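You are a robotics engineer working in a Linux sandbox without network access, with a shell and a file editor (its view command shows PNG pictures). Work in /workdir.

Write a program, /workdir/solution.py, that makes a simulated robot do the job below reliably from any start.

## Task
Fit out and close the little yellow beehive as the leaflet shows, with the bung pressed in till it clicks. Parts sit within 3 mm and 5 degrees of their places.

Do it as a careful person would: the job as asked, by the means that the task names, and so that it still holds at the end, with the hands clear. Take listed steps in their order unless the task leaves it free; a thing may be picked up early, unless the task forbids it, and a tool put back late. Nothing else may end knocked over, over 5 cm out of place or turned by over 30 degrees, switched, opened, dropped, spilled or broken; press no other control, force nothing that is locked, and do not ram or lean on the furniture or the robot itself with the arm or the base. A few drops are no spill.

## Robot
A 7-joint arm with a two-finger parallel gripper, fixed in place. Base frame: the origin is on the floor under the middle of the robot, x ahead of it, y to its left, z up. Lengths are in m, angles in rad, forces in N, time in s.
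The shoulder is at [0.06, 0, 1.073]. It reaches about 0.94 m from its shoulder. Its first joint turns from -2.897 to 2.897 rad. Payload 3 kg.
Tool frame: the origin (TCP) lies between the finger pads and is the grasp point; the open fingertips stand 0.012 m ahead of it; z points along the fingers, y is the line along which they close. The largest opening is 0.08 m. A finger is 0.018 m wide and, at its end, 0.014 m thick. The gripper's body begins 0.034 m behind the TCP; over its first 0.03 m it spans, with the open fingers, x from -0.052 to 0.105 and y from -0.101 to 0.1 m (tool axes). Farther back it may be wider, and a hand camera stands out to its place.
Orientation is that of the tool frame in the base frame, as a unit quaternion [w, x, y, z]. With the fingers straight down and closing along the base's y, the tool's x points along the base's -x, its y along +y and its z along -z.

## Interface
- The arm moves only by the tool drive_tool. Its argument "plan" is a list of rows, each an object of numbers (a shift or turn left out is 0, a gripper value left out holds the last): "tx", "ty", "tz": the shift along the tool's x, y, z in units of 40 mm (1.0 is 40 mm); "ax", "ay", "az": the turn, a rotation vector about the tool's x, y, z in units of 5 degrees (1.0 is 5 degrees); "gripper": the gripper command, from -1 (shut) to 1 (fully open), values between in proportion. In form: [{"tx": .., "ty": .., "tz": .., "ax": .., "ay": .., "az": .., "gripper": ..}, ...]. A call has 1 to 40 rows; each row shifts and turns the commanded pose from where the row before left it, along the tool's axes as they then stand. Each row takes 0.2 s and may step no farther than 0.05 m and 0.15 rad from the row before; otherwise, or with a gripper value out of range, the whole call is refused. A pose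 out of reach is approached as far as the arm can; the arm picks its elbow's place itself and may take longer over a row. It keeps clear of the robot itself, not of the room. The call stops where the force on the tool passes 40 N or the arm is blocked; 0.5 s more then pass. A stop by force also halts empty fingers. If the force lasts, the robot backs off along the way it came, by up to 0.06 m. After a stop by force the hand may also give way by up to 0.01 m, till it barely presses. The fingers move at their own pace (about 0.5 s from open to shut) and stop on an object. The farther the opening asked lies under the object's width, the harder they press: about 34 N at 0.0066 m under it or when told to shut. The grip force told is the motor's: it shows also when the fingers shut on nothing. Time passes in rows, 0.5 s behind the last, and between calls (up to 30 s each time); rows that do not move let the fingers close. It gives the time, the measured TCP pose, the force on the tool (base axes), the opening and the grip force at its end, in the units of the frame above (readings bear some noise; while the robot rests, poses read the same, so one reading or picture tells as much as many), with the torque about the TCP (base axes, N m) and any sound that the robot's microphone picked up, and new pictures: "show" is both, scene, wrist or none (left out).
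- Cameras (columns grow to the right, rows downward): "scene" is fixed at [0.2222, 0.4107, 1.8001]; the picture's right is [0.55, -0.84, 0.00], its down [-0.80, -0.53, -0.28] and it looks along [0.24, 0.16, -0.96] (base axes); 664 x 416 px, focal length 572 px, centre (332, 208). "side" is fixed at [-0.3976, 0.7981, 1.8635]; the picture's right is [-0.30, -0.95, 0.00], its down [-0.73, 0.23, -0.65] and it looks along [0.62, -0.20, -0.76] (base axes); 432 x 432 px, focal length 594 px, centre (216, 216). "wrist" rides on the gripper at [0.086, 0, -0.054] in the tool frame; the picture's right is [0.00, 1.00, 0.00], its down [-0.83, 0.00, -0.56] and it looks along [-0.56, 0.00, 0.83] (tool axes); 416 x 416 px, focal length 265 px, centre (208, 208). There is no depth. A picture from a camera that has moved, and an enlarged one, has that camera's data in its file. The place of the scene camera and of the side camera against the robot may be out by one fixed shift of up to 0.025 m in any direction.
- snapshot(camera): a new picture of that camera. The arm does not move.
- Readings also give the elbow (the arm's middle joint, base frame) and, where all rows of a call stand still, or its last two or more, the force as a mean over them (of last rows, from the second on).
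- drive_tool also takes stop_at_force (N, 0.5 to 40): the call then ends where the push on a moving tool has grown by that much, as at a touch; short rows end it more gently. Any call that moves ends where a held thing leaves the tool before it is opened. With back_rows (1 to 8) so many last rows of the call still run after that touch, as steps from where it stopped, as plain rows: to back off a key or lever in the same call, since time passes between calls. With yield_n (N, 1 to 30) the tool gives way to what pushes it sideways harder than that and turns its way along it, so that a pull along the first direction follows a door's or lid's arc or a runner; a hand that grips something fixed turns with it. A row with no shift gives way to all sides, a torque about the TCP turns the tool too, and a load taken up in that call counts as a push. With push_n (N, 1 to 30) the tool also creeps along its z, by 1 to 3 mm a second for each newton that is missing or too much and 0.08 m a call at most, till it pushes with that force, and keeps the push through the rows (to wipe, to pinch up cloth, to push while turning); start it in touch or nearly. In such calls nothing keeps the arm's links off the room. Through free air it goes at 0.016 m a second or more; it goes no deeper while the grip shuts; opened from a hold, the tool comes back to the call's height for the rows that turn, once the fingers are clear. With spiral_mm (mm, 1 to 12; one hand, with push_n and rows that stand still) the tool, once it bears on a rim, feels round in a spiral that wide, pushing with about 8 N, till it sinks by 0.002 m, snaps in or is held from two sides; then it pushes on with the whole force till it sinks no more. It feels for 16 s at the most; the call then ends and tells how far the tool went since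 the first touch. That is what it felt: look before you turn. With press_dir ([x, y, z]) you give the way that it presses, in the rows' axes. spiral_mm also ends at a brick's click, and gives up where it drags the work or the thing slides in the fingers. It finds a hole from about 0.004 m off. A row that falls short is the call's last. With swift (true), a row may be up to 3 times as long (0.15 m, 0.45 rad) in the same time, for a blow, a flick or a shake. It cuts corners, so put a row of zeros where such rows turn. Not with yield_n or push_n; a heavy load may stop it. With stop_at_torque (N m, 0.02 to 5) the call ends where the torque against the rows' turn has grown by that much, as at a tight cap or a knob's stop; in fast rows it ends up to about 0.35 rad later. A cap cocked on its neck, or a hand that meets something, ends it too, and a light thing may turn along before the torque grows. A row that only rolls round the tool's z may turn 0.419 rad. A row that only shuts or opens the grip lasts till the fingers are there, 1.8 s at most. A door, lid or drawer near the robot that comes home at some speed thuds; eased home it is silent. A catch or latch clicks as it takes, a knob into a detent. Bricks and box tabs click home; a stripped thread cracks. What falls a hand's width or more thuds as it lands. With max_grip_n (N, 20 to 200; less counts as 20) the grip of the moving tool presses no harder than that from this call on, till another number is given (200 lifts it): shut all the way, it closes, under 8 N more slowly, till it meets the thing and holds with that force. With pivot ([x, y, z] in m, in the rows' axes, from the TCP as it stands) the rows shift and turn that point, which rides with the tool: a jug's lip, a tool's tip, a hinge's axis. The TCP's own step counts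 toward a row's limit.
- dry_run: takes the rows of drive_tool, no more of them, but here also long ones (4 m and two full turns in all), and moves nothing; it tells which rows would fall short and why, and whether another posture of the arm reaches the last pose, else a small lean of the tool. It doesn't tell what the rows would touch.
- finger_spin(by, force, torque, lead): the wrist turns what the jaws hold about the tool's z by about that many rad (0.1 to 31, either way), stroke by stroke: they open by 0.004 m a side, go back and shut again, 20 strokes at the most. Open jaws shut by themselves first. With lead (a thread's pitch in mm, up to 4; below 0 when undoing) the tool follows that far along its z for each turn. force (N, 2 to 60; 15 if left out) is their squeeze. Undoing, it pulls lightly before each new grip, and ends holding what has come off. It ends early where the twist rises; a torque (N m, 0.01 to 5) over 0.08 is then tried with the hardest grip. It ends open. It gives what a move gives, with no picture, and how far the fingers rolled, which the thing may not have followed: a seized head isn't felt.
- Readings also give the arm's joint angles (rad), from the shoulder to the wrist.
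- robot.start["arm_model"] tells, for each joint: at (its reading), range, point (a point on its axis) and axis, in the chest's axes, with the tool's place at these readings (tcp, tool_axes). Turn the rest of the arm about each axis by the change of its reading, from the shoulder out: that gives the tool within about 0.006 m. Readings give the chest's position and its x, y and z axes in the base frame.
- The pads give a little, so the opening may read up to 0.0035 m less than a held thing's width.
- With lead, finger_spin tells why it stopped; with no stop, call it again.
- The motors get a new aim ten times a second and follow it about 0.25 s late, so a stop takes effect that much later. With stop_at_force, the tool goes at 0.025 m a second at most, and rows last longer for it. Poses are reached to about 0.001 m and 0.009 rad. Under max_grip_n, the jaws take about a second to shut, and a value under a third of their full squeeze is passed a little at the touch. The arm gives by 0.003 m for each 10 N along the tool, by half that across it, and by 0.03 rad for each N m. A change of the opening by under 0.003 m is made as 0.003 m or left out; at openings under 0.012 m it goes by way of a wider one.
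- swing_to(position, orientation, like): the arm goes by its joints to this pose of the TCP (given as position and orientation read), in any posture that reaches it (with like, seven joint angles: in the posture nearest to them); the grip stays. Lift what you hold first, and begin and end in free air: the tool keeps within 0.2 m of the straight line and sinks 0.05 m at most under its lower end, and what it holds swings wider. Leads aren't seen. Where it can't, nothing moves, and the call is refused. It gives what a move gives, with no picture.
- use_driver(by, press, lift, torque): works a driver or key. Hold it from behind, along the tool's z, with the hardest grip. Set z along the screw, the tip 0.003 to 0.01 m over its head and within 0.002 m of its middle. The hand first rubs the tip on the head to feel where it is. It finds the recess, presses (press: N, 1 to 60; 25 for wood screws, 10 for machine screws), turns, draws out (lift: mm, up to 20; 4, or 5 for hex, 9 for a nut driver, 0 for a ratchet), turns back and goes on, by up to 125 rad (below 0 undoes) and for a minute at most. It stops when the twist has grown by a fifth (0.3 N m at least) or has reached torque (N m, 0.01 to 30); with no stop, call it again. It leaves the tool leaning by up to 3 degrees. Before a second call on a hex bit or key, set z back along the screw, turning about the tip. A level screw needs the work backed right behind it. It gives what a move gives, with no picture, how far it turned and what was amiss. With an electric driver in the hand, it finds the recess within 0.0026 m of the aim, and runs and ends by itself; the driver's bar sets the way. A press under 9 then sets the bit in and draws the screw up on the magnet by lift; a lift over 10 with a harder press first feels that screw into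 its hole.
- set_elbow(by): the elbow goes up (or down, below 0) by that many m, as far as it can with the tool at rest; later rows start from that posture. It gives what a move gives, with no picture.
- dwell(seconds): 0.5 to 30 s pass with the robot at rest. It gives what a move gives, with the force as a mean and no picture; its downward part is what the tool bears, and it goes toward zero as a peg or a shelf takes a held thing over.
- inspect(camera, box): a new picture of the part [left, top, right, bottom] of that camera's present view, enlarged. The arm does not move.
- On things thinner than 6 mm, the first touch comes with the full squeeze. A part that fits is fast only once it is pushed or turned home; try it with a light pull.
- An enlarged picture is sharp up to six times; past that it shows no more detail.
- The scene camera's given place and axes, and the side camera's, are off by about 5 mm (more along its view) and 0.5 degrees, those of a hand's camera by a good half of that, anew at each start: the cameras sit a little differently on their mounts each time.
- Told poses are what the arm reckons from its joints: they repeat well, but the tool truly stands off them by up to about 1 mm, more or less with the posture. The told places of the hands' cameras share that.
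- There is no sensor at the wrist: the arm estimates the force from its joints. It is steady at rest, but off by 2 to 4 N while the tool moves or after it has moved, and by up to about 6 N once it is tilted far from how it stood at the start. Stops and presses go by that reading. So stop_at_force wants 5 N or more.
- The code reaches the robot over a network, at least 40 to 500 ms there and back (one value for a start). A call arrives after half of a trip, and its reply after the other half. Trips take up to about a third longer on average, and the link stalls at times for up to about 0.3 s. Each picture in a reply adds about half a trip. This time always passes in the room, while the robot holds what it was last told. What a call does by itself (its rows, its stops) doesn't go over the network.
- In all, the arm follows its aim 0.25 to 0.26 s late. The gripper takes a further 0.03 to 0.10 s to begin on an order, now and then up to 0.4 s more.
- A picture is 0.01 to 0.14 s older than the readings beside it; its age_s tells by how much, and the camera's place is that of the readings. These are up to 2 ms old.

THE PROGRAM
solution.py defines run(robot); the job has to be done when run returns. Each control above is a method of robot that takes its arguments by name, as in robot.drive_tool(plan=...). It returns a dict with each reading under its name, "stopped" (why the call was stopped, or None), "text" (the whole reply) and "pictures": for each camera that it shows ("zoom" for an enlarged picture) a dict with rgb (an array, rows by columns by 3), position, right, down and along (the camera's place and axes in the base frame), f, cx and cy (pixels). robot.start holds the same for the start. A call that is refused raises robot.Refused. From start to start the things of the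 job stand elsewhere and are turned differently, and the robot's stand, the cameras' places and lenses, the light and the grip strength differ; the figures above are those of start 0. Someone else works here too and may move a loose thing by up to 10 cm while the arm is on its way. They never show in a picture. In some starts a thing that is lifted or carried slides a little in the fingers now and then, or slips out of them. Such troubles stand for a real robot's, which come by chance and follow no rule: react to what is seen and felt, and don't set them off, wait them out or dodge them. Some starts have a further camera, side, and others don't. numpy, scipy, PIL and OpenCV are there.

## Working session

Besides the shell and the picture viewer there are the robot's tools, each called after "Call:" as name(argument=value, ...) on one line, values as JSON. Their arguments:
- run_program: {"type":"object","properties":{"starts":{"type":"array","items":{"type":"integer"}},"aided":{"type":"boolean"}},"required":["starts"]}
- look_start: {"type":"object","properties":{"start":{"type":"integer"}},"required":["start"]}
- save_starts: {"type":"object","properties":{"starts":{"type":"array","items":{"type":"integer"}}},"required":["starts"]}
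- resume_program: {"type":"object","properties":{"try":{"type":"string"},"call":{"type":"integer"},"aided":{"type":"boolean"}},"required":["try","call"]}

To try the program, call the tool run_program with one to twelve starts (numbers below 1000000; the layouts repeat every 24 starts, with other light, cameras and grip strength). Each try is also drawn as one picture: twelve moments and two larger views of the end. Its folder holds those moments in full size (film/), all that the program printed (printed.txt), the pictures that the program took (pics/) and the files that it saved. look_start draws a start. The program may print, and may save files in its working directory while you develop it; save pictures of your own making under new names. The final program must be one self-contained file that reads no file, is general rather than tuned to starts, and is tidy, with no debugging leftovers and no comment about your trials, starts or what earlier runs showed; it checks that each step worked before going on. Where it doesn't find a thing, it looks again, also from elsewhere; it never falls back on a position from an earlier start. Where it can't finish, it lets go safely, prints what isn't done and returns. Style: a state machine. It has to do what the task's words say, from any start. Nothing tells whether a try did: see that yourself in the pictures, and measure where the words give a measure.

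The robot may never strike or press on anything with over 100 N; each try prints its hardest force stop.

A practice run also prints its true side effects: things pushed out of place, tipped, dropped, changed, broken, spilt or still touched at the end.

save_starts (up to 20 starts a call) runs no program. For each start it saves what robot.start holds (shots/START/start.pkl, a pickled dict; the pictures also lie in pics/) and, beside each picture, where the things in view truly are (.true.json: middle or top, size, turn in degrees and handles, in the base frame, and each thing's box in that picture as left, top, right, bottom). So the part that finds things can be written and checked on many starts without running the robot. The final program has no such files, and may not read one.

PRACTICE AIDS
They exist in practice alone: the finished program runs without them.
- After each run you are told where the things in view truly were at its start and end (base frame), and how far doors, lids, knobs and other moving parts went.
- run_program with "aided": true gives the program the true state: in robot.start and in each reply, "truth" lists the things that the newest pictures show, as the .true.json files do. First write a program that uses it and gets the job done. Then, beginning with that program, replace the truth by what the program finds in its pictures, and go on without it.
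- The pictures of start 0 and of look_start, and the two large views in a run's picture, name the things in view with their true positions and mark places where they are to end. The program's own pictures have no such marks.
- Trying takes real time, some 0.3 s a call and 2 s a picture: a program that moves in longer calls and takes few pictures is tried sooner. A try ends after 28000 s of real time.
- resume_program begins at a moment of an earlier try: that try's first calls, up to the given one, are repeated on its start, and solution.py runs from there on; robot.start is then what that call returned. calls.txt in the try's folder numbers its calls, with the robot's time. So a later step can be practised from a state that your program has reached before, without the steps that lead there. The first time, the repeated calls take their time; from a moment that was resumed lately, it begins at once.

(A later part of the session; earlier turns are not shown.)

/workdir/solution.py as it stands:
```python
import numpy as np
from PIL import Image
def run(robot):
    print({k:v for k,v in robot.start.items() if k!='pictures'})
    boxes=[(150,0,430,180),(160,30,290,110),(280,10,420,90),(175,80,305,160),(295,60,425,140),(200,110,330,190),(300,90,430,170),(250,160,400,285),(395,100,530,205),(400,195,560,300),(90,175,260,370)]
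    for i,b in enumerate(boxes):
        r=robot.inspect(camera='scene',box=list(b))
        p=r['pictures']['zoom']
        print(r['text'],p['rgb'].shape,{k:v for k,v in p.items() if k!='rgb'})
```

View /workdir/runs/002_start0/pics/001_zoom.png

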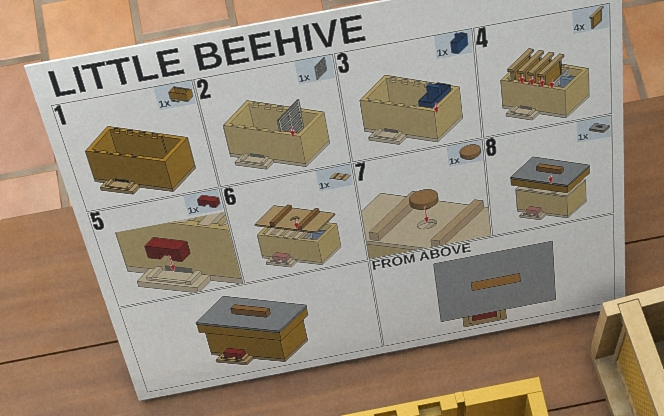

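View /workdir/runs/002_start0/pics/002_zoom.png

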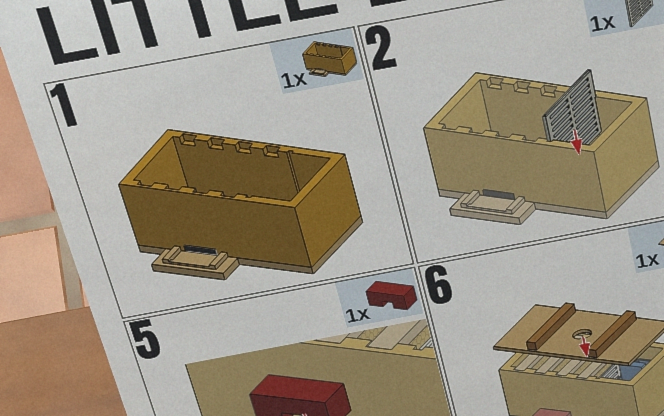

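View /workdir/runs/002_start0/pics/003_zoom.png

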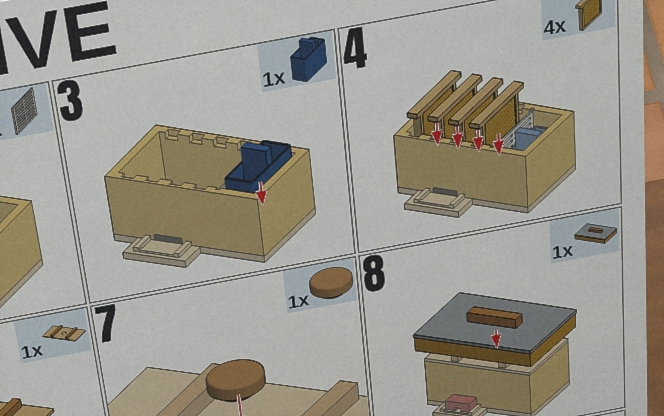

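View /workdir/runs/002_start0/pics/004_zoom.png

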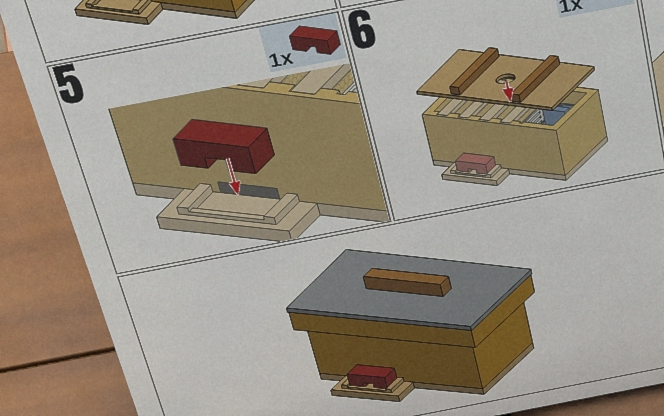

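View /workdir/runs/002_start0/pics/005_zoom.png

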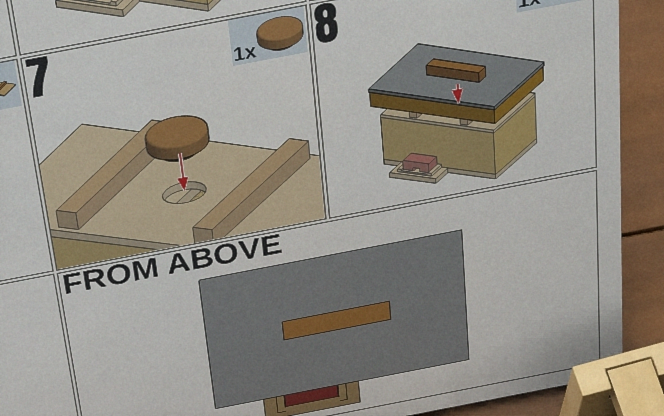

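View /workdir/runs/002_start0/pics/006_zoom.png

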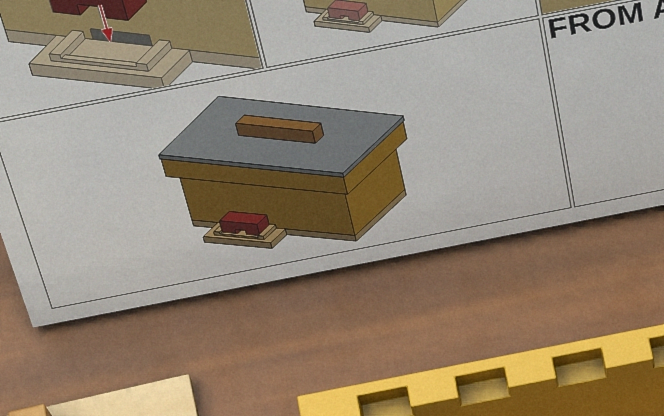

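View /workdir/runs/002_start0/pics/007_zoom.png

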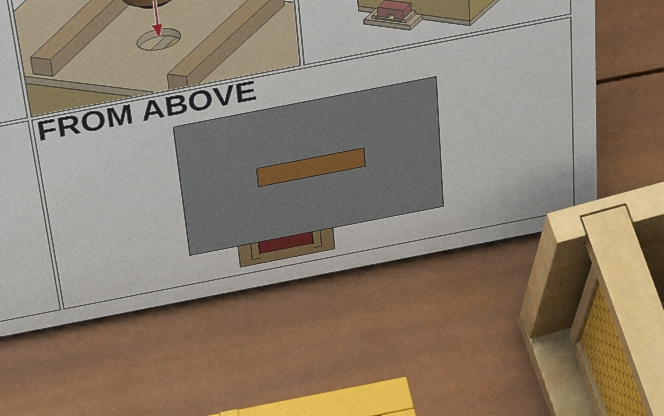

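View /workdir/runs/002_start0/pics/008_zoom.png

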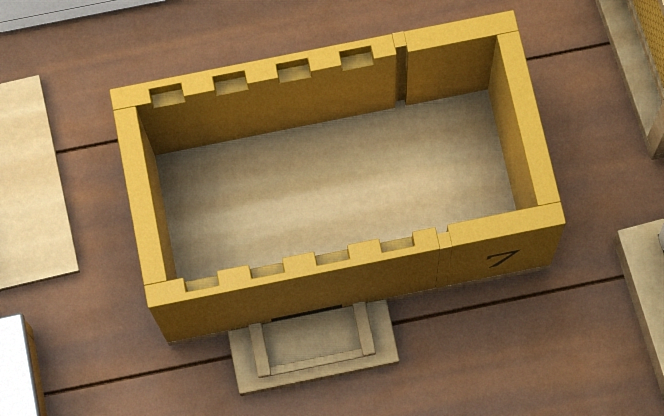

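View /workdir/runs/002_start0/pics/009_zoom.png

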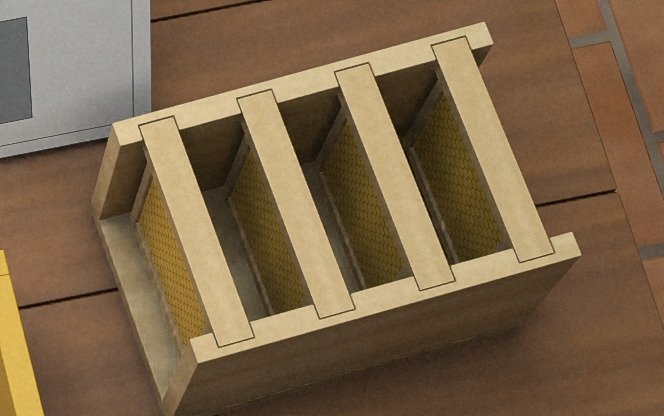

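View /workdir/runs/002_start0/pics/010_zoom.png

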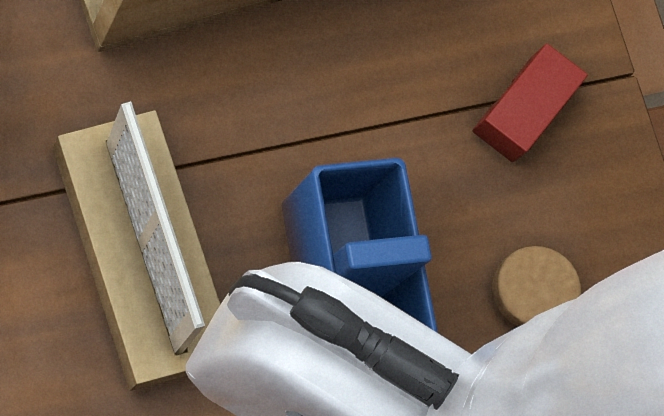

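View /workdir/runs/002_start0/pics/011_zoom.png

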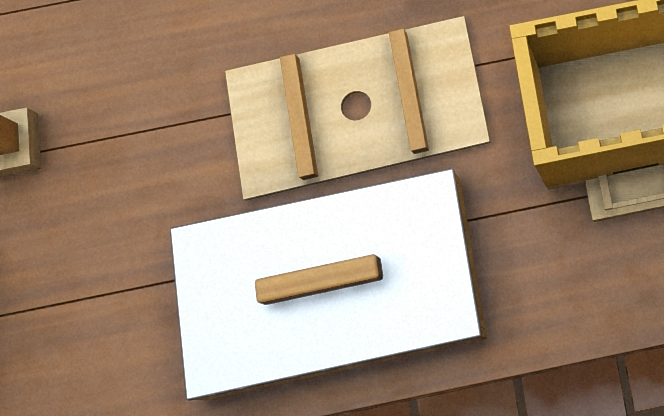

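View /workdir/runs/002_start0/film.png

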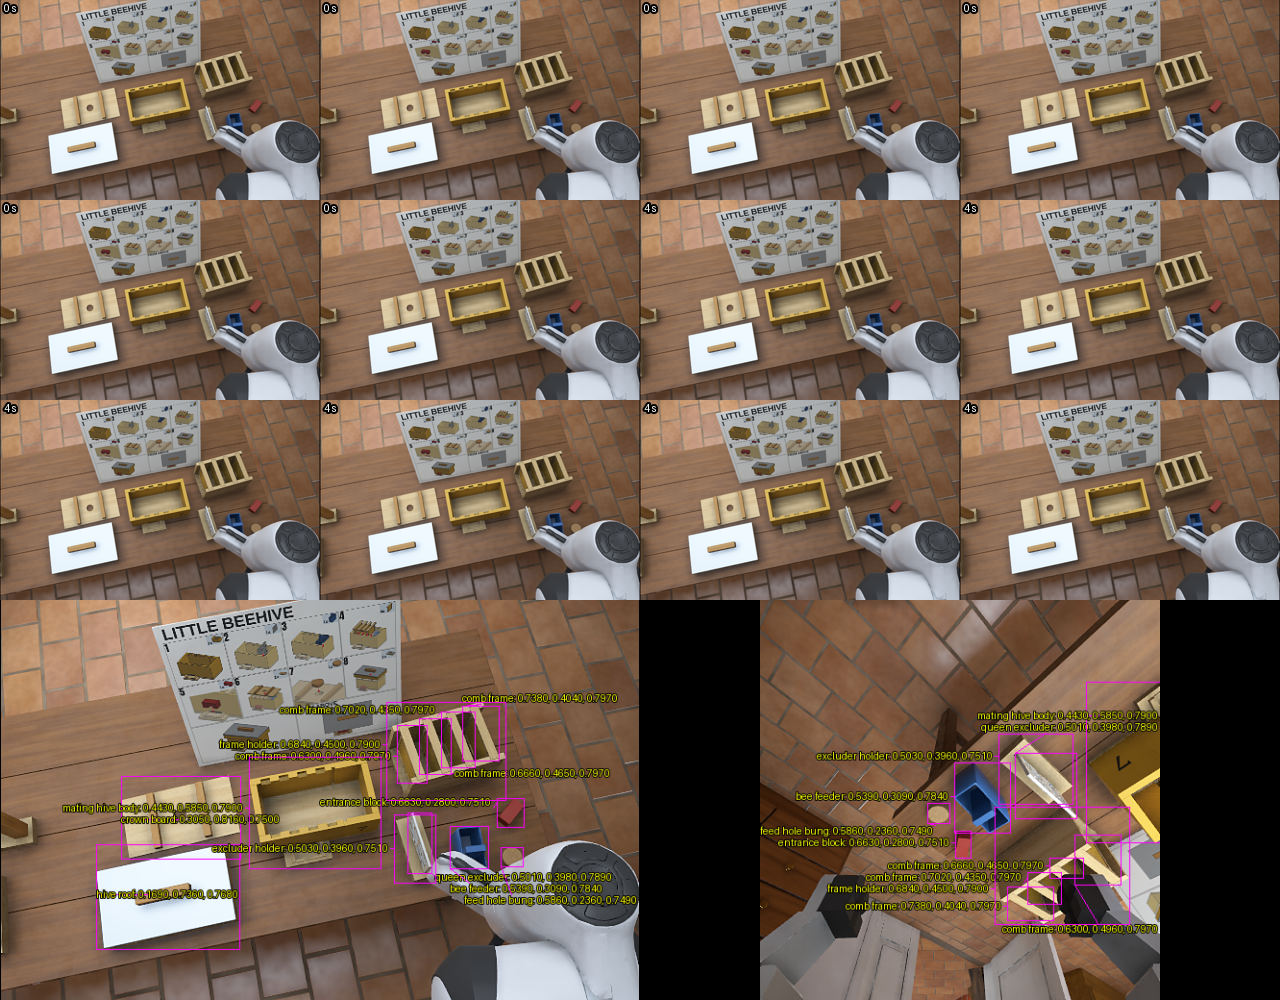

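```bash
cd /workdir; cat > /tmp/m.py <<'EOF'
import pickle, numpy as np, json, glob
from PIL import Image
ims=[]
for s in range(12):
    d=pickle.load(open(f'shots/{s}/start.pkl','rb'))
    print(s,d['position'],d['orientation'],d['joint angles'],d['chest position'],list(d['pictures']), [ (p['rgb'].shape,p['f']) for p in d['pictures'].values()])
    print('   scene',d['pictures']['scene']['position'],d['pictures']['scene']['along'], 'wrist',d['pictures']['wrist']['position']-np.array(d['position']))
    seen={}
    for f in glob.glob(f'shots/{s}/pics/*.true.json'):
        for t in json.load(open(f))['things']:
            seen[(t['name'],tuple(t['centre']))]=t
    for k in sorted(seen):
        t=seen[k];print('     ',t['name'],t['centre'],t['size'],t['yaw'],t['tilt'],t['foot_top_z'],{a:b for a,b in t.items() if a not in ('name','centre','size','yaw','tilt','foot_top_z','box')})
    ims.append(d['pictures']['scene']['rgb'])
for k in range(2):
    W=Image.new('RGB',(664*2,416*3))
    for i,im in enumerate(ims[k*6:k*6+6]):
        W.paste(Image.fromarray(im),((i%2)*664,(i//2)*416))
    W.save(f'/tmp/sc{k}.png')
EOF
python3 /tmp/m.py
```

```text
0 [0.3995, 0.2754, 1.0597] [0.0, 0.0, 1.0, 0.0] [0.677, -0.319, 0.003, 2.445, 0.002, 1.018, 0.681] [0.0002, -0.0001, 1.073] ['scene', 'wrist', 'side'] [((416, 664, 3), 571.5), ((416, 416, 3), 265.1), ((432, 432, 3), 593.5)]
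   scene [0.2222 0.4107 1.8001] [ 0.2378  0.1557 -0.9588] wrist [-0.0874  0.0004  0.0548]
      bee feeder [0.539, 0.309, 0.784] [0.042, 0.091, 0.088] -51.0 0 [0.74, 0.828] {}
      comb frame [0.63, 0.496, 0.797] [0.016, 0.11, 0.084] -40.0 0 [0.755, 0.839] {}
      comb frame [0.666, 0.465, 0.797] [0.016, 0.11, 0.084] -40.0 0 [0.755, 0.839] {}
      comb frame [0.702, 0.435, 0.797] [0.016, 0.11, 0.084] -40.0 0 [0.755, 0.839] {}
      comb frame [0.738, 0.404, 0.797] [0.016, 0.11, 0.084] -40.0 0 [0.755, 0.839] {}
      crown board [0.305, 0.816, 0.75] [0.218, 0.12, 0.02] -43.0 0 [0.74, 0.76] {}
      entrance block [0.663, 0.28, 0.751] [0.05, 0.024, 0.022] 172.0 0 [0.74, 0.762] {}
      excluder holder [0.503, 0.396, 0.751] [0.048, 0.12, 0.022] -42.0 0 [0.74, 0.762] {}
      feed hole bung [0.586, 0.236, 0.749] [0.038, 0.038, 0.018] -123.0 0 [0.74, 0.757] {}
      frame holder [0.684, 0.45, 0.79] [0.18, 0.12, 0.1] -40.0 0 [0.74, 0.84] {}
      hive roof [0.169, 0.736, 0.768] [0.241, 0.143, 0.057] -44.0 0 [0.74, 0.797] {}
      mating hive body [0.443, 0.585, 0.79] [0.218, 0.156, 0.1] -45.0 0 [0.74, 0.84] {}
      queen excluder [0.501, 0.398, 0.789] [0.004, 0.102, 0.088] -42.0 3 [0.745, 0.833] {}
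1 [0.4565, 0.3153, 1.0092] [0.0, 0.0, 1.0, 0.0] [0.663, -0.047, 0.007, 2.295, 0.0, 0.894, 0.67] [0.0001, 0.0001, 1.0728] ['scene', 'wrist', 'side'] [((416, 664, 3), 483.4), ((416, 416, 3), 265.1), ((432, 432, 3), 419.1)]
   scene [0.576  0.7911 1.8214] [-0.1354 -0.2533 -0.9579] wrist [-8.70e-02  1.00e-04  5.48e-02]
      bee feeder [0.389, 0.668, 0.784] [0.042, 0.091, 0.088] 127.0 0 [0.74, 0.828] {}
      beehive leaflet [0.33, 0.259, 0.873] [0.42, 0.193, 0.265] 135.0 0 [0.74, 1.005] {}
      comb frame [0.242, 0.604, 0.797] [0.016, 0.11, 0.084] 136.0 0 [0.755, 0.839] {}
      comb frame [0.276, 0.571, 0.797] [0.016, 0.11, 0.084] 136.0 0 [0.755, 0.839] {}
      comb frame [0.31, 0.539, 0.797] [0.016, 0.11, 0.084] 136.0 0 [0.755, 0.839] {}
      comb frame [0.344, 0.506, 0.797] [0.016, 0.11, 0.084] 136.0 0 [0.755, 0.839] {}
      crown board [0.64, 0.194, 0.75] [0.218, 0.12, 0.02] 135.0 0 [0.74, 0.76] {}
      entrance block [0.107, 0.577, 0.751] [0.05, 0.024, 0.022] 10.0 0 [0.74, 0.762] {}
      excluder holder [0.462, 0.629, 0.751] [0.048, 0.12, 0.022] 132.0 0 [0.74, 0.762] {}
      feed hole bung [0.271, 0.721, 0.749] [0.038, 0.038, 0.018] 46.0 0 [0.74, 0.757] {}
      frame holder [0.293, 0.555, 0.79] [0.18, 0.12, 0.1] 136.0 0 [0.74, 0.84] {}
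      hive roof [0.792, 0.261, 0.768] [0.241, 0.143, 0.057] 131.0 0 [0.74, 0.797] {}
      mating hive body [0.511, 0.441, 0.79] [0.218, 0.156, 0.1] 135.0 0 [0.74, 0.84] {}
      queen excluder [0.464, 0.627, 0.789] [0.004, 0.102, 0.088] 132.0 3 [0.745, 0.833] {}
2 [0.3936, 0.1463, 1.1187] [0.0, 0.0, 1.0, 0.0] [0.372, -0.609, 0.035, 2.527, 0.021, 1.222, 0.394] [0.0001, 0.0, 1.0731] ['scene', 'wrist', 'side'] [((416, 664, 3), 571.5), ((416, 416, 3), 265.1), ((432, 432, 3), 403.9)]
   scene [0.3081 0.1031 2.0998] [ 0.1089  0.3    -0.9477] wrist [-0.0872  0.0006  0.0548]
      bee feeder [0.596, 0.326, 0.784] [0.042, 0.091, 0.088] -46.0 0 [0.74, 0.828] {}
      comb frame [0.656, 0.488, 0.797] [0.016, 0.11, 0.084] -47.0 0 [0.755, 0.839] {}
      comb frame [0.688, 0.453, 0.797] [0.016, 0.11, 0.084] -47.0 0 [0.755, 0.839] {}
      comb frame [0.72, 0.419, 0.797] [0.016, 0.11, 0.084] -47.0 0 [0.755, 0.839] {}
      comb frame [0.752, 0.385, 0.797] [0.016, 0.11, 0.084] -47.0 0 [0.755, 0.839] {}
      crown board [0.338, 0.772, 0.75] [0.218, 0.12, 0.02] -49.0 0 [0.74, 0.76] {}
      entrance block [0.596, 0.224, 0.751] [0.05, 0.024, 0.022] 74.0 0 [0.74, 0.762] {}
      feed hole bung [0.649, 0.289, 0.749] [0.038, 0.038, 0.018] 29.0 0 [0.74, 0.757] {}
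      hive roof [0.207, 0.678, 0.768] [0.241, 0.143, 0.057] -47.0 0 [0.74, 0.797] {}
      queen excluder [0.545, 0.382, 0.789] [0.004, 0.102, 0.088] -50.0 3 [0.745, 0.833] {}
3 [0.4099, -0.0207, 1.0462] [0.0, 0.0, 1.0, 0.0] [-0.042, -0.595, -0.017, 2.709, -0.01, 1.028, -0.049] [0.0001, -0.0, 1.0728] ['scene', 'wrist', 'side'] [((416, 664, 3), 391.7), ((416, 416, 3), 265.1), ((432, 432, 3), 450.3)]
   scene [0.4086 0.3842 1.8885] [-0.0811  0.0169 -0.9966] wrist [-0.087   0.0003  0.0546]
      bee feeder [0.545, 0.228, 0.784] [0.042, 0.091, 0.088] -51.0 0 [0.74, 0.828] {}
      comb frame [0.557, 0.442, 0.797] [0.016, 0.11, 0.084] -49.0 0 [0.755, 0.839] {}
      comb frame [0.587, 0.407, 0.797] [0.016, 0.11, 0.084] -49.0 0 [0.755, 0.839] {}
      comb frame [0.618, 0.371, 0.797] [0.016, 0.11, 0.084] -49.0 0 [0.755, 0.839] {}
      comb frame [0.649, 0.336, 0.797] [0.016, 0.11, 0.084] -49.0 0 [0.755, 0.839] {}
      crown board [0.282, 0.803, 0.75] [0.218, 0.12, 0.02] -34.0 0 [0.74, 0.76] {}
      entrance block [0.556, 0.157, 0.751] [0.05, 0.024, 0.022] 52.0 0 [0.74, 0.762] {}
      feed hole bung [0.791, 0.367, 0.749] [0.038, 0.038, 0.018] 115.0 0 [0.74, 0.757] {}
      hive roof [0.144, 0.637, 0.768] [0.241, 0.143, 0.057] -42.0 0 [0.74, 0.797] {}
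      queen excluder [0.427, 0.332, 0.789] [0.004, 0.102, 0.088] -54.0 3 [0.745, 0.833] {}
4 [0.158, 0.3784, 1.0233] [0.0, -0.001, 1.0, 0.0] [1.29, -0.419, 0.028, 2.635, 0.014, 0.927, 1.304] [0.0, 0.0002, 1.0729] ['scene', 'wrist', 'side'] [((416, 664, 3), 437.7), ((416, 416, 3), 265.1), ((432, 432, 3), 541.8)]
   scene [0.595  0.7954 1.7762] [-0.1161 -0.2402 -0.9637] wrist [-0.0869  0.0004  0.0544]
      bee feeder [0.275, 0.828, 0.784] [0.042, 0.091, 0.088] -92.0 0 [0.74, 0.828] {}
      beehive leaflet [0.259, 0.33, 0.873] [0.42, 0.193, 0.265] 135.0 0 [0.74, 1.005] {}
      comb frame [0.179, 0.66, 0.797] [0.016, 0.11, 0.084] 138.0 0 [0.755, 0.839] {}
      comb frame [0.214, 0.628, 0.797] [0.016, 0.11, 0.084] 138.0 0 [0.755, 0.839] {}
      comb frame [0.249, 0.597, 0.797] [0.016, 0.11, 0.084] 138.0 0 [0.755, 0.839] {}
      comb frame [0.284, 0.565, 0.797] [0.016, 0.11, 0.084] 138.0 0 [0.755, 0.839] {}
      crown board [0.603, 0.25, 0.75] [0.218, 0.12, 0.02] 139.0 0 [0.74, 0.76] {}
      entrance block [0.499, 0.623, 0.751] [0.05, 0.024, 0.022] 148.0 0 [0.74, 0.762] {}
      feed hole bung [0.173, 0.771, 0.749] [0.038, 0.038, 0.018] -93.0 0 [0.74, 0.757] {}
      frame holder [0.232, 0.613, 0.79] [0.18, 0.12, 0.1] 138.0 0 [0.74, 0.84] {}
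      hive roof [0.727, 0.357, 0.768] [0.241, 0.143, 0.057] 130.0 0 [0.74, 0.797] {}
      mating hive body [0.44, 0.511, 0.79] [0.218, 0.156, 0.1] 135.0 0 [0.74, 0.84] {}
      queen excluder [0.364, 0.73, 0.789] [0.004, 0.102, 0.088] 161.0 3 [0.745, 0.833] {}
5 [0.3365, -0.3492, 1.1146] [-0.001, 0.0, 1.0, 0.001] [0.023, -0.511, -0.806, 2.302, -0.384, 1.236, -0.581] [0.0001, -0.0001, 1.0729] ['scene', 'wrist', 'side'] [((416, 664, 3), 464.9), ((416, 416, 3), 265.1), ((432, 432, 3), 593.5)]
   scene [0.4452 0.3142 1.8442] [ 0.2876 -0.2573 -0.9225] wrist [-0.087   0.0003  0.0549]
      bee feeder [0.61, -0.147, 0.784] [0.042, 0.091, 0.088] -115.0 0 [0.74, 0.828] {}
      comb frame [0.808, -0.131, 0.797] [0.016, 0.11, 0.084] -90.0 0 [0.755, 0.839] {}
      comb frame [0.808, -0.084, 0.797] [0.016, 0.11, 0.084] -90.0 0 [0.755, 0.839] {}
      comb frame [0.809, -0.225, 0.797] [0.016, 0.11, 0.084] -90.0 0 [0.755, 0.839] {}
      comb frame [0.809, -0.178, 0.797] [0.016, 0.11, 0.084] -90.0 0 [0.755, 0.839] {}
      crown board [0.808, 0.359, 0.75] [0.218, 0.12, 0.02] -94.0 0 [0.74, 0.76] {}
      entrance block [0.894, -0.304, 0.751] [0.05, 0.024, 0.022] -88.0 0 [0.74, 0.762] {}
      feed hole bung [0.617, -0.242, 0.749] [0.038, 0.038, 0.018] -44.0 0 [0.74, 0.757] {}
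      hive roof [0.628, 0.361, 0.768] [0.241, 0.143, 0.057] -90.0 0 [0.74, 0.797] {}
      queen excluder [0.643, -0.061, 0.789] [0.004, 0.102, 0.088] -90.0 3 [0.745, 0.833] {}
6 [0.3546, 0.3549, 1.0671] [-0.001, 0.0, 1.0, -0.001] [0.873, -0.251, 0.005, 2.358, 0.002, 1.037, 0.876] [0.0, -0.0002, 1.0729] ['scene', 'wrist', 'side'] [((416, 664, 3), 445.0), ((416, 416, 3), 265.1), ((432, 432, 3), 593.5)]
   scene [-0.0516  0.5685  1.7551] [ 0.4259 -0.0739 -0.9017] wrist [-8.71e-02  1.00e-04  5.48e-02]
      bee feeder [0.531, 0.292, 0.784] [0.042, 0.091, 0.088] -151.0 0 [0.74, 0.828] {}
      comb frame [0.511, 0.484, 0.797] [0.016, 0.11, 0.084] -46.0 0 [0.755, 0.839] {}
      comb frame [0.544, 0.451, 0.797] [0.016, 0.11, 0.084] -46.0 0 [0.755, 0.839] {}
      comb frame [0.577, 0.417, 0.797] [0.016, 0.11, 0.084] -46.0 0 [0.755, 0.839] {}
      comb frame [0.61, 0.384, 0.797] [0.016, 0.11, 0.084] -46.0 0 [0.755, 0.839] {}
      crown board [0.183, 0.81, 0.75] [0.218, 0.12, 0.02] -42.0 0 [0.74, 0.76] {}
      entrance block [0.705, 0.505, 0.751] [0.05, 0.024, 0.022] 143.0 0 [0.74, 0.762] {}
      excluder holder [0.415, 0.348, 0.751] [0.048, 0.12, 0.022] -69.0 0 [0.74, 0.762] {}
      feed hole bung [0.438, 0.248, 0.749] [0.038, 0.038, 0.018] 71.0 0 [0.74, 0.757] {}
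      frame holder [0.56, 0.434, 0.79] [0.18, 0.12, 0.1] -46.0 0 [0.74, 0.84] {}
      hive roof [0.099, 0.662, 0.768] [0.241, 0.143, 0.057] -48.0 0 [0.74, 0.797] {}
      mating hive body [0.337, 0.549, 0.79] [0.218, 0.156, 0.1] -45.0 0 [0.74, 0.84] {}
      queen excluder [0.415, 0.35, 0.789] [0.004, 0.102, 0.088] -69.0 3 [0.745, 0.833] {}
7 [0.15, 0.3557, 1.0134] [0.0, -0.002, 1.0, -0.001] [1.309, -0.487, 0.014, 2.717, 0.009, 0.911, 1.314] [0.0001, -0.0001, 1.0729] ['scene', 'wrist', 'side'] [((416, 664, 3), 513.6), ((416, 416, 3), 265.1), ((432, 432, 3), 593.5)]
   scene [0.3231 0.1367 1.8205] [ 0.1198  0.128  -0.9845] wrist [-8.72e-02  1.00e-04  5.45e-02]
      bee feeder [0.61, 0.196, 0.784] [0.042, 0.091, 0.088] -41.0 0 [0.74, 0.828] {}
      comb frame [0.654, 0.325, 0.797] [0.016, 0.11, 0.084] -43.0 0 [0.755, 0.839] {}
      comb frame [0.688, 0.293, 0.797] [0.016, 0.11, 0.084] -43.0 0 [0.755, 0.839] {}
      comb frame [0.722, 0.261, 0.797] [0.016, 0.11, 0.084] -43.0 0 [0.755, 0.839] {}
      comb frame [0.757, 0.23, 0.797] [0.016, 0.11, 0.084] -43.0 0 [0.755, 0.839] {}
      crown board [0.35, 0.654, 0.75] [0.218, 0.12, 0.02] -45.0 0 [0.74, 0.76] {}
      entrance block [0.552, 0.111, 0.751] [0.05, 0.024, 0.022] 61.0 0 [0.74, 0.762] {}
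      feed hole bung [0.657, 0.065, 0.749] [0.038, 0.038, 0.018] -128.0 0 [0.74, 0.757] {}
      hive roof [0.212, 0.559, 0.768] [0.241, 0.143, 0.057] -49.0 0 [0.74, 0.797] {}
      mating hive body [0.479, 0.408, 0.79] [0.218, 0.156, 0.1] -45.0 0 [0.74, 0.84] {}
      queen excluder [0.542, 0.239, 0.789] [0.004, 0.102, 0.088] -43.0 3 [0.745, 0.833] {}
8 [0.1386, 0.509, 1.0371] [0.0, 0.0, 1.0, -0.001] [1.388, -0.058, 0.03, 2.231, 0.002, 0.972, 1.417] [-0.0, -0.0, 1.0731] ['scene', 'wrist', 'side'] [((416, 664, 3), 571.5), ((416, 416, 3), 265.1), ((432, 432, 3), 512.7)]
   scene [0.3076 0.3111 1.8005] [ 0.1464  0.1828 -0.9722] wrist [-0.087   0.0005  0.0545]
      bee feeder [0.822, 0.345, 0.784] [0.042, 0.091, 0.088] -18.0 0 [0.74, 0.828] {}
      comb frame [0.664, 0.488, 0.797] [0.016, 0.11, 0.084] -45.0 0 [0.755, 0.839] {}
      comb frame [0.698, 0.455, 0.797] [0.016, 0.11, 0.084] -45.0 0 [0.755, 0.839] {}
      comb frame [0.731, 0.422, 0.797] [0.016, 0.11, 0.084] -45.0 0 [0.755, 0.839] {}
      comb frame [0.764, 0.388, 0.797] [0.016, 0.11, 0.084] -45.0 0 [0.755, 0.839] {}
      crown board [0.35, 0.795, 0.75] [0.218, 0.12, 0.02] -45.0 0 [0.74, 0.76] {}
      entrance block [0.629, 0.342, 0.751] [0.05, 0.024, 0.022] 35.0 0 [0.74, 0.762] {}
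      feed hole bung [0.567, 0.271, 0.749] [0.038, 0.038, 0.018] -107.0 0 [0.74, 0.757] {}
      hive roof [0.214, 0.711, 0.768] [0.241, 0.143, 0.057] -49.0 0 [0.74, 0.797] {}
      mating hive body [0.479, 0.549, 0.79] [0.218, 0.156, 0.1] -45.0 0 [0.74, 0.84] {}
      queen excluder [0.556, 0.394, 0.789] [0.004, 0.102, 0.088] -53.0 3 [0.745, 0.833] {}
9 [0.2313, 0.5037, 1.0793] [0.0, 0.0, 1.0, 0.0] [1.223, -0.052, 0.019, 2.11, 0.002, 1.084, 1.243] [0.0, -0.0001, 1.073] ['scene', 'wrist', 'side'] [((416, 664, 3), 571.5), ((416, 416, 3), 265.1), ((432, 432, 3), 593.5)]
   scene [0.1136 0.1161 2.1216] [ 0.3291  0.1487 -0.9325] wrist [-0.0869  0.0004  0.0545]
      bee feeder [0.446, 0.247, 0.784] [0.042, 0.091, 0.088] 40.0 0 [0.74, 0.828] {}
      comb frame [0.735, 0.276, 0.797] [0.016, 0.11, 0.084] -45.0 0 [0.755, 0.839] {}
      comb frame [0.768, 0.243, 0.797] [0.016, 0.11, 0.084] -45.0 0 [0.755, 0.839] {}
      comb frame [0.802, 0.209, 0.797] [0.016, 0.11, 0.084] -45.0 0 [0.755, 0.839] {}
      comb frame [0.835, 0.176, 0.797] [0.016, 0.11, 0.084] -45.0 0 [0.755, 0.839] {}
      crown board [0.421, 0.583, 0.75] [0.218, 0.12, 0.02] -45.0 0 [0.74, 0.76] {}
      entrance block [0.738, 0.138, 0.751] [0.05, 0.024, 0.022] 142.0 0 [0.74, 0.762] {}
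      feed hole bung [0.74, -0.028, 0.749] [0.038, 0.038, 0.018] 87.0 0 [0.74, 0.757] {}
      gauze panel [0.04, 0.766, 0.794] [0.119, 0.006, 0.099] 45.0 0 [0.745, 0.844] {}
      gauze panel [0.069, 0.737, 0.794] [0.119, 0.006, 0.099] 45.0 0 [0.745, 0.844] {}
      grooved post [0.176, 0.842, 0.81] [0.026, 0.026, 0.128] 45.0 0 [0.746, 0.874] {}
      grooved post [0.217, 0.801, 0.81] [0.026, 0.026, 0.128] 45.0 0 [0.746, 0.874] {}
      hive roof [0.304, 0.448, 0.768] [0.241, 0.143, 0.057] -47.0 0 [0.74, 0.797] {}
      queen excluder [0.636, 0.173, 0.789] [0.004, 0.102, 0.088] -42.0 3 [0.745, 0.833] {}
10 [0.321, 0.4597, 1.1166] [-0.001, -0.003, 1.0, 0.002] [1.028, -0.089, 0.026, 2.054, 0.005, 1.175, 1.045] [-0.0, 0.0, 1.073] ['scene', 'wrist', 'side'] [((416, 664, 3), 571.5), ((416, 416, 3), 265.1), ((432, 432, 3), 526.4)]
   scene [0.9312 0.5041 1.8219] [-0.3764 -0.1006 -0.921 ] wrist [-0.087  -0.0003  0.0548]
      bee feeder [0.593, 0.595, 0.784] [0.042, 0.091, 0.088] -138.0 0 [0.74, 0.828] {}
      beehive leaflet [0.298, 0.297, 0.873] [0.42, 0.193, 0.265] 136.0 0 [0.74, 1.005] {}
      comb frame [0.247, 0.6, 0.797] [0.016, 0.11, 0.084] 135.0 0 [0.755, 0.839] {}
      comb frame [0.28, 0.567, 0.797] [0.016, 0.11, 0.084] 135.0 0 [0.755, 0.839] {}
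      comb frame [0.313, 0.533, 0.797] [0.016, 0.11, 0.084] 135.0 0 [0.755, 0.839] {}
      comb frame [0.346, 0.5, 0.797] [0.016, 0.11, 0.084] 135.0 0 [0.755, 0.839] {}
      crown board [0.674, 0.072, 0.75] [0.218, 0.12, 0.02] -93.0 0 [0.74, 0.76] {}
      entrance block [0.367, 0.634, 0.751] [0.05, 0.024, 0.022] -153.0 0 [0.74, 0.762] {}
      excluder holder [0.451, 0.603, 0.751] [0.048, 0.12, 0.022] 134.0 0 [0.74, 0.762] {}
      feed hole bung [0.403, 0.736, 0.749] [0.038, 0.038, 0.018] -108.0 0 [0.74, 0.757] {}
      frame holder [0.297, 0.55, 0.79] [0.18, 0.12, 0.1] 135.0 0 [0.74, 0.84] {}
      hive roof [0.787, 0.296, 0.768] [0.241, 0.143, 0.057] 130.0 0 [0.74, 0.797] {}
      mating hive body [0.511, 0.441, 0.79] [0.218, 0.156, 0.1] 135.0 0 [0.74, 0.84] {}
      queen excluder [0.453, 0.602, 0.789] [0.004, 0.102, 0.088] 134.0 3 [0.745, 0.833] {}
11 [0.5207, 0.1981, 1.0959] [0.001, -0.001, 1.0, 0.0] [0.405, -0.157, 0.002, 2.185, -0.002, 1.112, 0.405] [-0.0001, -0.0001, 1.0728] ['scene', 'wrist', 'side'] [((416, 664, 3), 571.5), ((416, 416, 3), 265.1), ((432, 432, 3), 593.5)]
   scene [0.105  0.4234 1.7932] [ 0.3684  0.114  -0.9226] wrist [-0.0872  0.      0.0541]
      bee feeder [0.588, 0.289, 0.784] [0.042, 0.091, 0.088] 152.0 0 [0.74, 0.828] {}
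      comb frame [0.645, 0.497, 0.797] [0.016, 0.11, 0.084] -50.0 0 [0.755, 0.839] {}
      comb frame [0.675, 0.461, 0.797] [0.016, 0.11, 0.084] -50.0 0 [0.755, 0.839] {}
      comb frame [0.704, 0.425, 0.797] [0.016, 0.11, 0.084] -50.0 0 [0.755, 0.839] {}
      comb frame [0.734, 0.388, 0.797] [0.016, 0.11, 0.084] -50.0 0 [0.755, 0.839] {}
      crown board [0.332, 0.801, 0.75] [0.218, 0.12, 0.02] -46.0 0 [0.74, 0.76] {}
      entrance block [0.692, 0.265, 0.751] [0.05, 0.024, 0.022] 70.0 0 [0.74, 0.762] {}
      excluder holder [0.522, 0.355, 0.751] [0.048, 0.12, 0.022] -28.0 0 [0.74, 0.762] {}
      feed hole bung [0.791, 0.342, 0.749] [0.038, 0.038, 0.018] 57.0 0 [0.74, 0.757] {}
      frame holder [0.69, 0.443, 0.79] [0.18, 0.12, 0.1] -50.0 0 [0.74, 0.84] {}
      hive roof [0.218, 0.693, 0.768] [0.241, 0.143, 0.057] -45.0 0 [0.74, 0.797] {}
      queen excluder [0.52, 0.356, 0.789] [0.004, 0.102, 0.088] -28.0 3 [0.745, 0.833] {}
```

View /tmp/sc0.png

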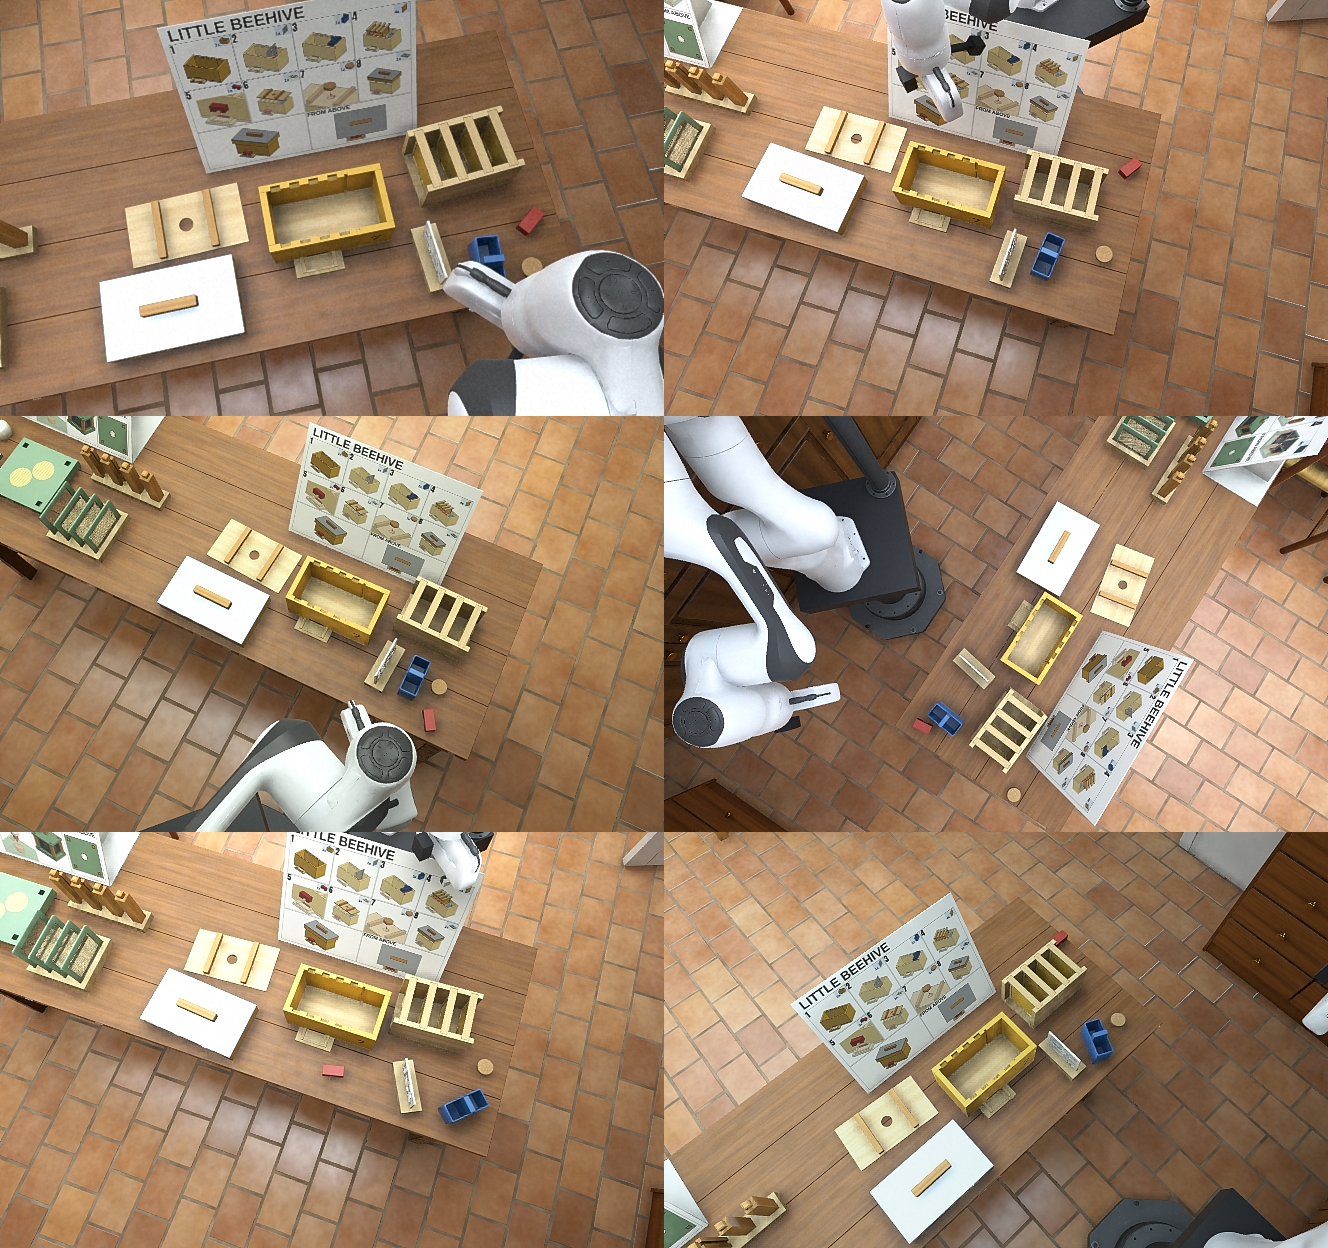

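View /tmp/sc1.png

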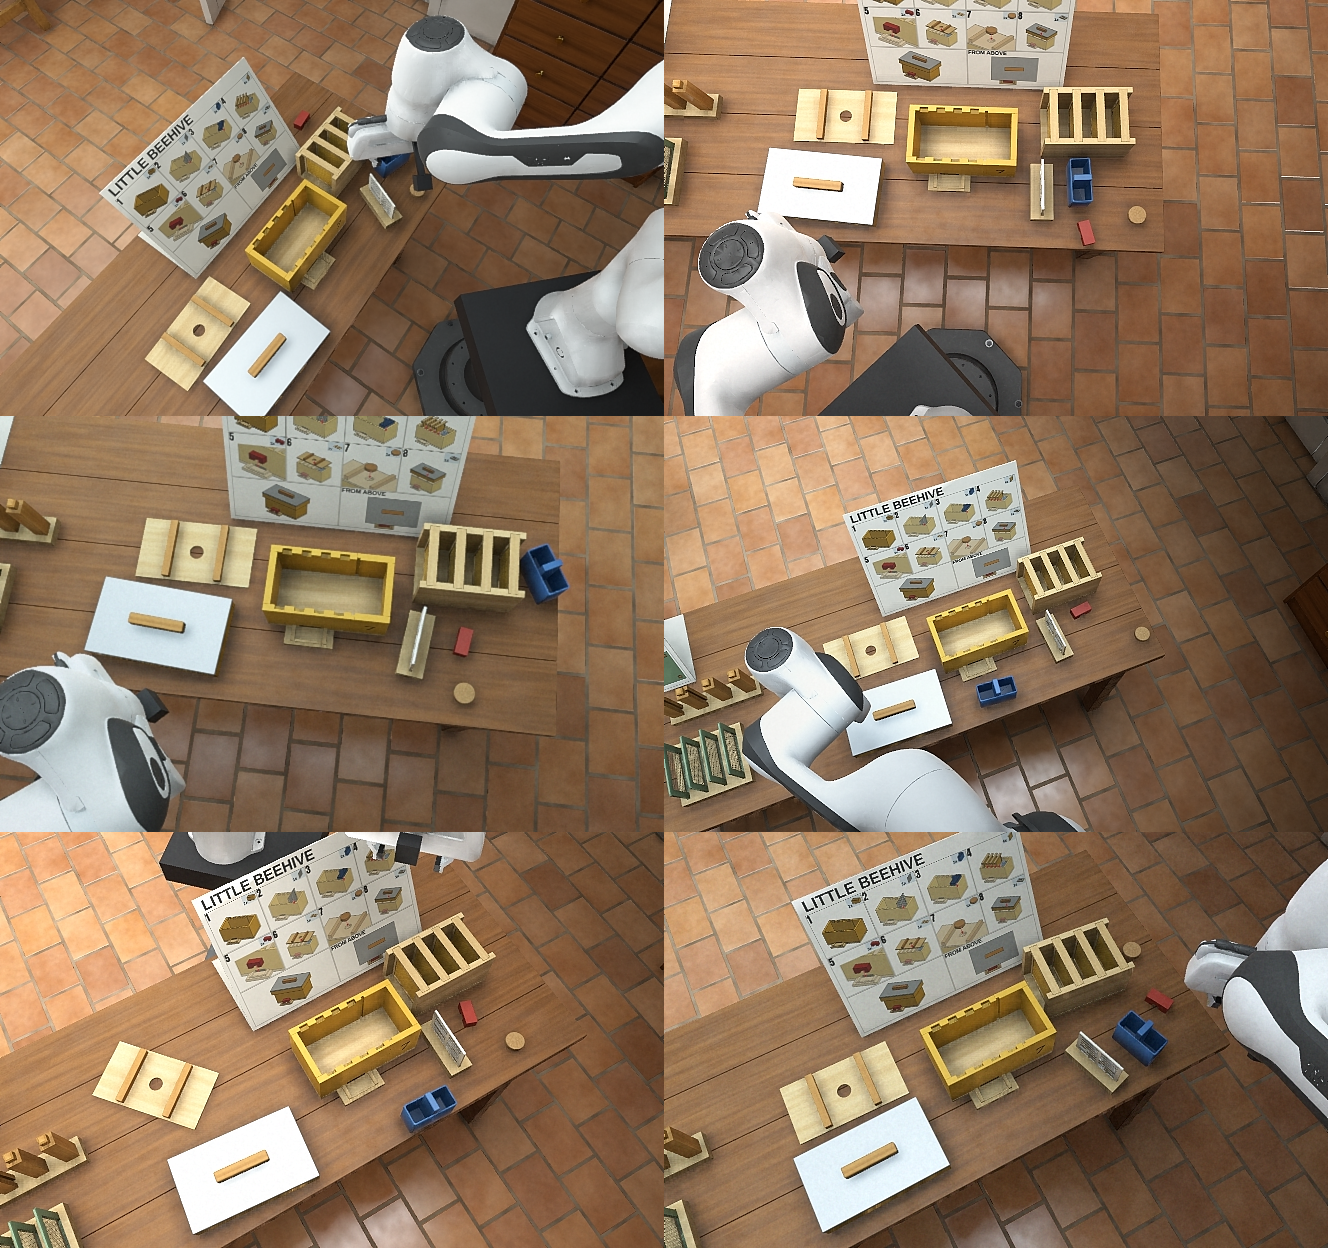

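```bash
mkdir -p /workdir/dev; cd /workdir/dev; cat > base.py <<'EOF'
import numpy as np, pickle, math
from scipy.spatial.transform import Rotation as Rot
np.set_printoptions(precision=4,suppress=True,linewidth=200)
def q2R(q): return Rot.from_quat([q[1],q[2],q[3],q[0]]).as_matrix()
def R2q(R):
    q=Rot.from_matrix(R).as_quat(); return [float(q[3]),float(q[0]),float(q[1]),float(q[2])]
def down(psi,tilt=0.0):
    h=np.array([np.cos(psi),np.sin(psi),0]);u=np.array([0,0,1.])
    x=h*np.cos(tilt)+u*np.sin(tilt); z=-u*np.cos(tilt)+h*np.sin(tilt)
    return np.stack([x,np.cross(z,x),z],1)
def Rz(a): return Rot.from_rotvec([0,0,a]).as_matrix()
D=np.pi/180
class Arm:
    def __init__(s,robot):
        s.r=robot; s.last=robot.start; s.log=[]; s.truth={}
        s.note(robot.start)
    def note(s,r):
        if 'position' in r: s.last=r
        if r.get('truth'): s.tr=r['truth']
        return r
    @property
    def p(s): return np.array(s.last['position'])
    @property
    def R(s): return q2R(s.last['orientation'])
    def rows(s,p0,R0,p1,R1,step=0.04,ang=0.12,n=None):
        rv=Rot.from_matrix(R0.T@R1).as_rotvec()
        n=n or max(1,int(np.ceil(max(np.linalg.norm(p1-p0)/step,np.linalg.norm(rv)/ang))))
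        out=[];R=R0;dR=Rot.from_rotvec(rv/n).as_matrix()
        for i in range(n):
            t=R.T@(p1-p0)/n/0.04; a=rv/n/(5*D)
            out.append(dict(tx=float(t[0]),ty=float(t[1]),tz=float(t[2]),ax=float(a[0]),ay=float(a[1]),az=float(a[2])))
            R=R@dR
        return out
    def go(s,p,R=None,step=0.04,ang=0.12,grip=None,verbose=True,**kw):
        R=s.R if R is None else R; p=np.array(p,float)
        rows=s.rows(s.p,s.R,p,R,step,ang)
        if grip is not None: rows[0]['gripper']=float(np.clip(grip/0.04-1,-1,1))
        for i in range(0,len(rows),40):
            r=s.note(s.r.drive_tool(plan=rows[i:i+40],**kw))
            if r['stopped']: break
        if verbose: print('go',p,'err mm',(s.p-p)*1000,'rot deg',Rot.from_matrix(s.R@R.T).as_rotvec()/D,'F',r['force'],'w',r['width'],'stop',r['stopped'],'q',r['joint angles'],'t',r['clock'])
        return r
    def grip(s,w,**kw):
        r=s.note(s.r.drive_tool(plan=[dict(gripper=float(np.clip(w/0.04-1,-1,1)))],**kw))
        print('grip',w,r['width'],r['gripper_force'],r['force'],r['stopped'],s.p); return r
    def shot(s,cam,box=None,tag=''):
        r=s.r.snapshot(camera=cam) if box is None else s.r.inspect(camera=cam,box=[float(b) for b in box])
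        if r.get('truth'): s.tr=r['truth']
        pic=dict(list(r['pictures'].values())[0]); pic.update(tag=tag,cam=cam,p=s.p,R=s.R,truth=r.get('truth'),width=s.last['width'])
        s.log.append(pic); return pic
    def zoom_at(s,cam,P,rad,tag=''):
        if cam=='wrist':
            c=s.p+s.R@np.array([0.087,0,-0.0547]); A=np.array([[0,1,0],[-.829,0,-.56],[-.56,0,.829]])@s.R.T; f=265.1;cx=cy=208;W=H=416
        else:
            k=s.r.start['pictures'][cam]; c=k['position'];A=np.array([k['right'],k['down'],k['along']]);f=k['f'];cx=k['cx'];cy=k['cy'];H,W=k['rgb'].shape[:2]
        v=A@(np.array(P)-c); u=cx+f*v[0]/v[2]; w=cy+f*v[1]/v[2]; r=min(f*rad/v[2],H/2); rx=r*W/H
        u=np.clip(u,rx,W-rx); w=np.clip(w,r,H-r)
        return s.shot(cam,[u-rx,w-r,u+rx,w+r],tag)
    def save(s): pickle.dump(s.log,open('log.pkl','wb'))
    def thing(s,name,lst=None): return [t for t in (lst or s.r.start['truth']) if t['name']==name]
EOF
cat > e1.py <<'EOF'
def run(robot):
    a=Arm(robot)
    print(robot.start['pictures']['wrist'].keys())
    r=a.go([0.35,0.45,1.0],down(np.pi))
    print(r['text']); print(r.keys())
    # hand views
    for psi in (150,240):
        a.go([0.30,0.50,1.0],down(psi*D))
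        a.zoom_at('side',a.p+[0,0,0.05],0.14,'hand')
    a.go([0.35,0.45,1.05],down(225*D,-80*D))
    a.zoom_at('scene',a.p-0.05*a.R[:,2],0.12,'hand')
    a.go([0.35,0.45,1.05],down(225*D,0))
    R=Rot.from_rotvec(down(225*D)[:,0]*85*D).as_matrix()@down(225*D)
    a.go([0.40,0.45,1.10],R)
    a.zoom_at('scene',a.p-0.05*a.R[:,2],0.12,'hand')
    a.shot('scene')
    a.grip(0.02)
    a.zoom_at('scene',a.p-0.05*a.R[:,2],0.12,'hand')
    a.go([0.35,0.45,1.05],down(225*D,0))
    r=robot.dry_run(plan=a.rows(a.p,a.R,np.array([0.3,0.9,0.8]),a.R,n=10)); print(r)
    r=robot.snapshot(camera='wrist'); print({k:v for k,v in r.items() if k not in('pictures','truth')})
    a.save()
EOF
cat base.py e1.py > ../solution.py
```

```text
(no output)
```

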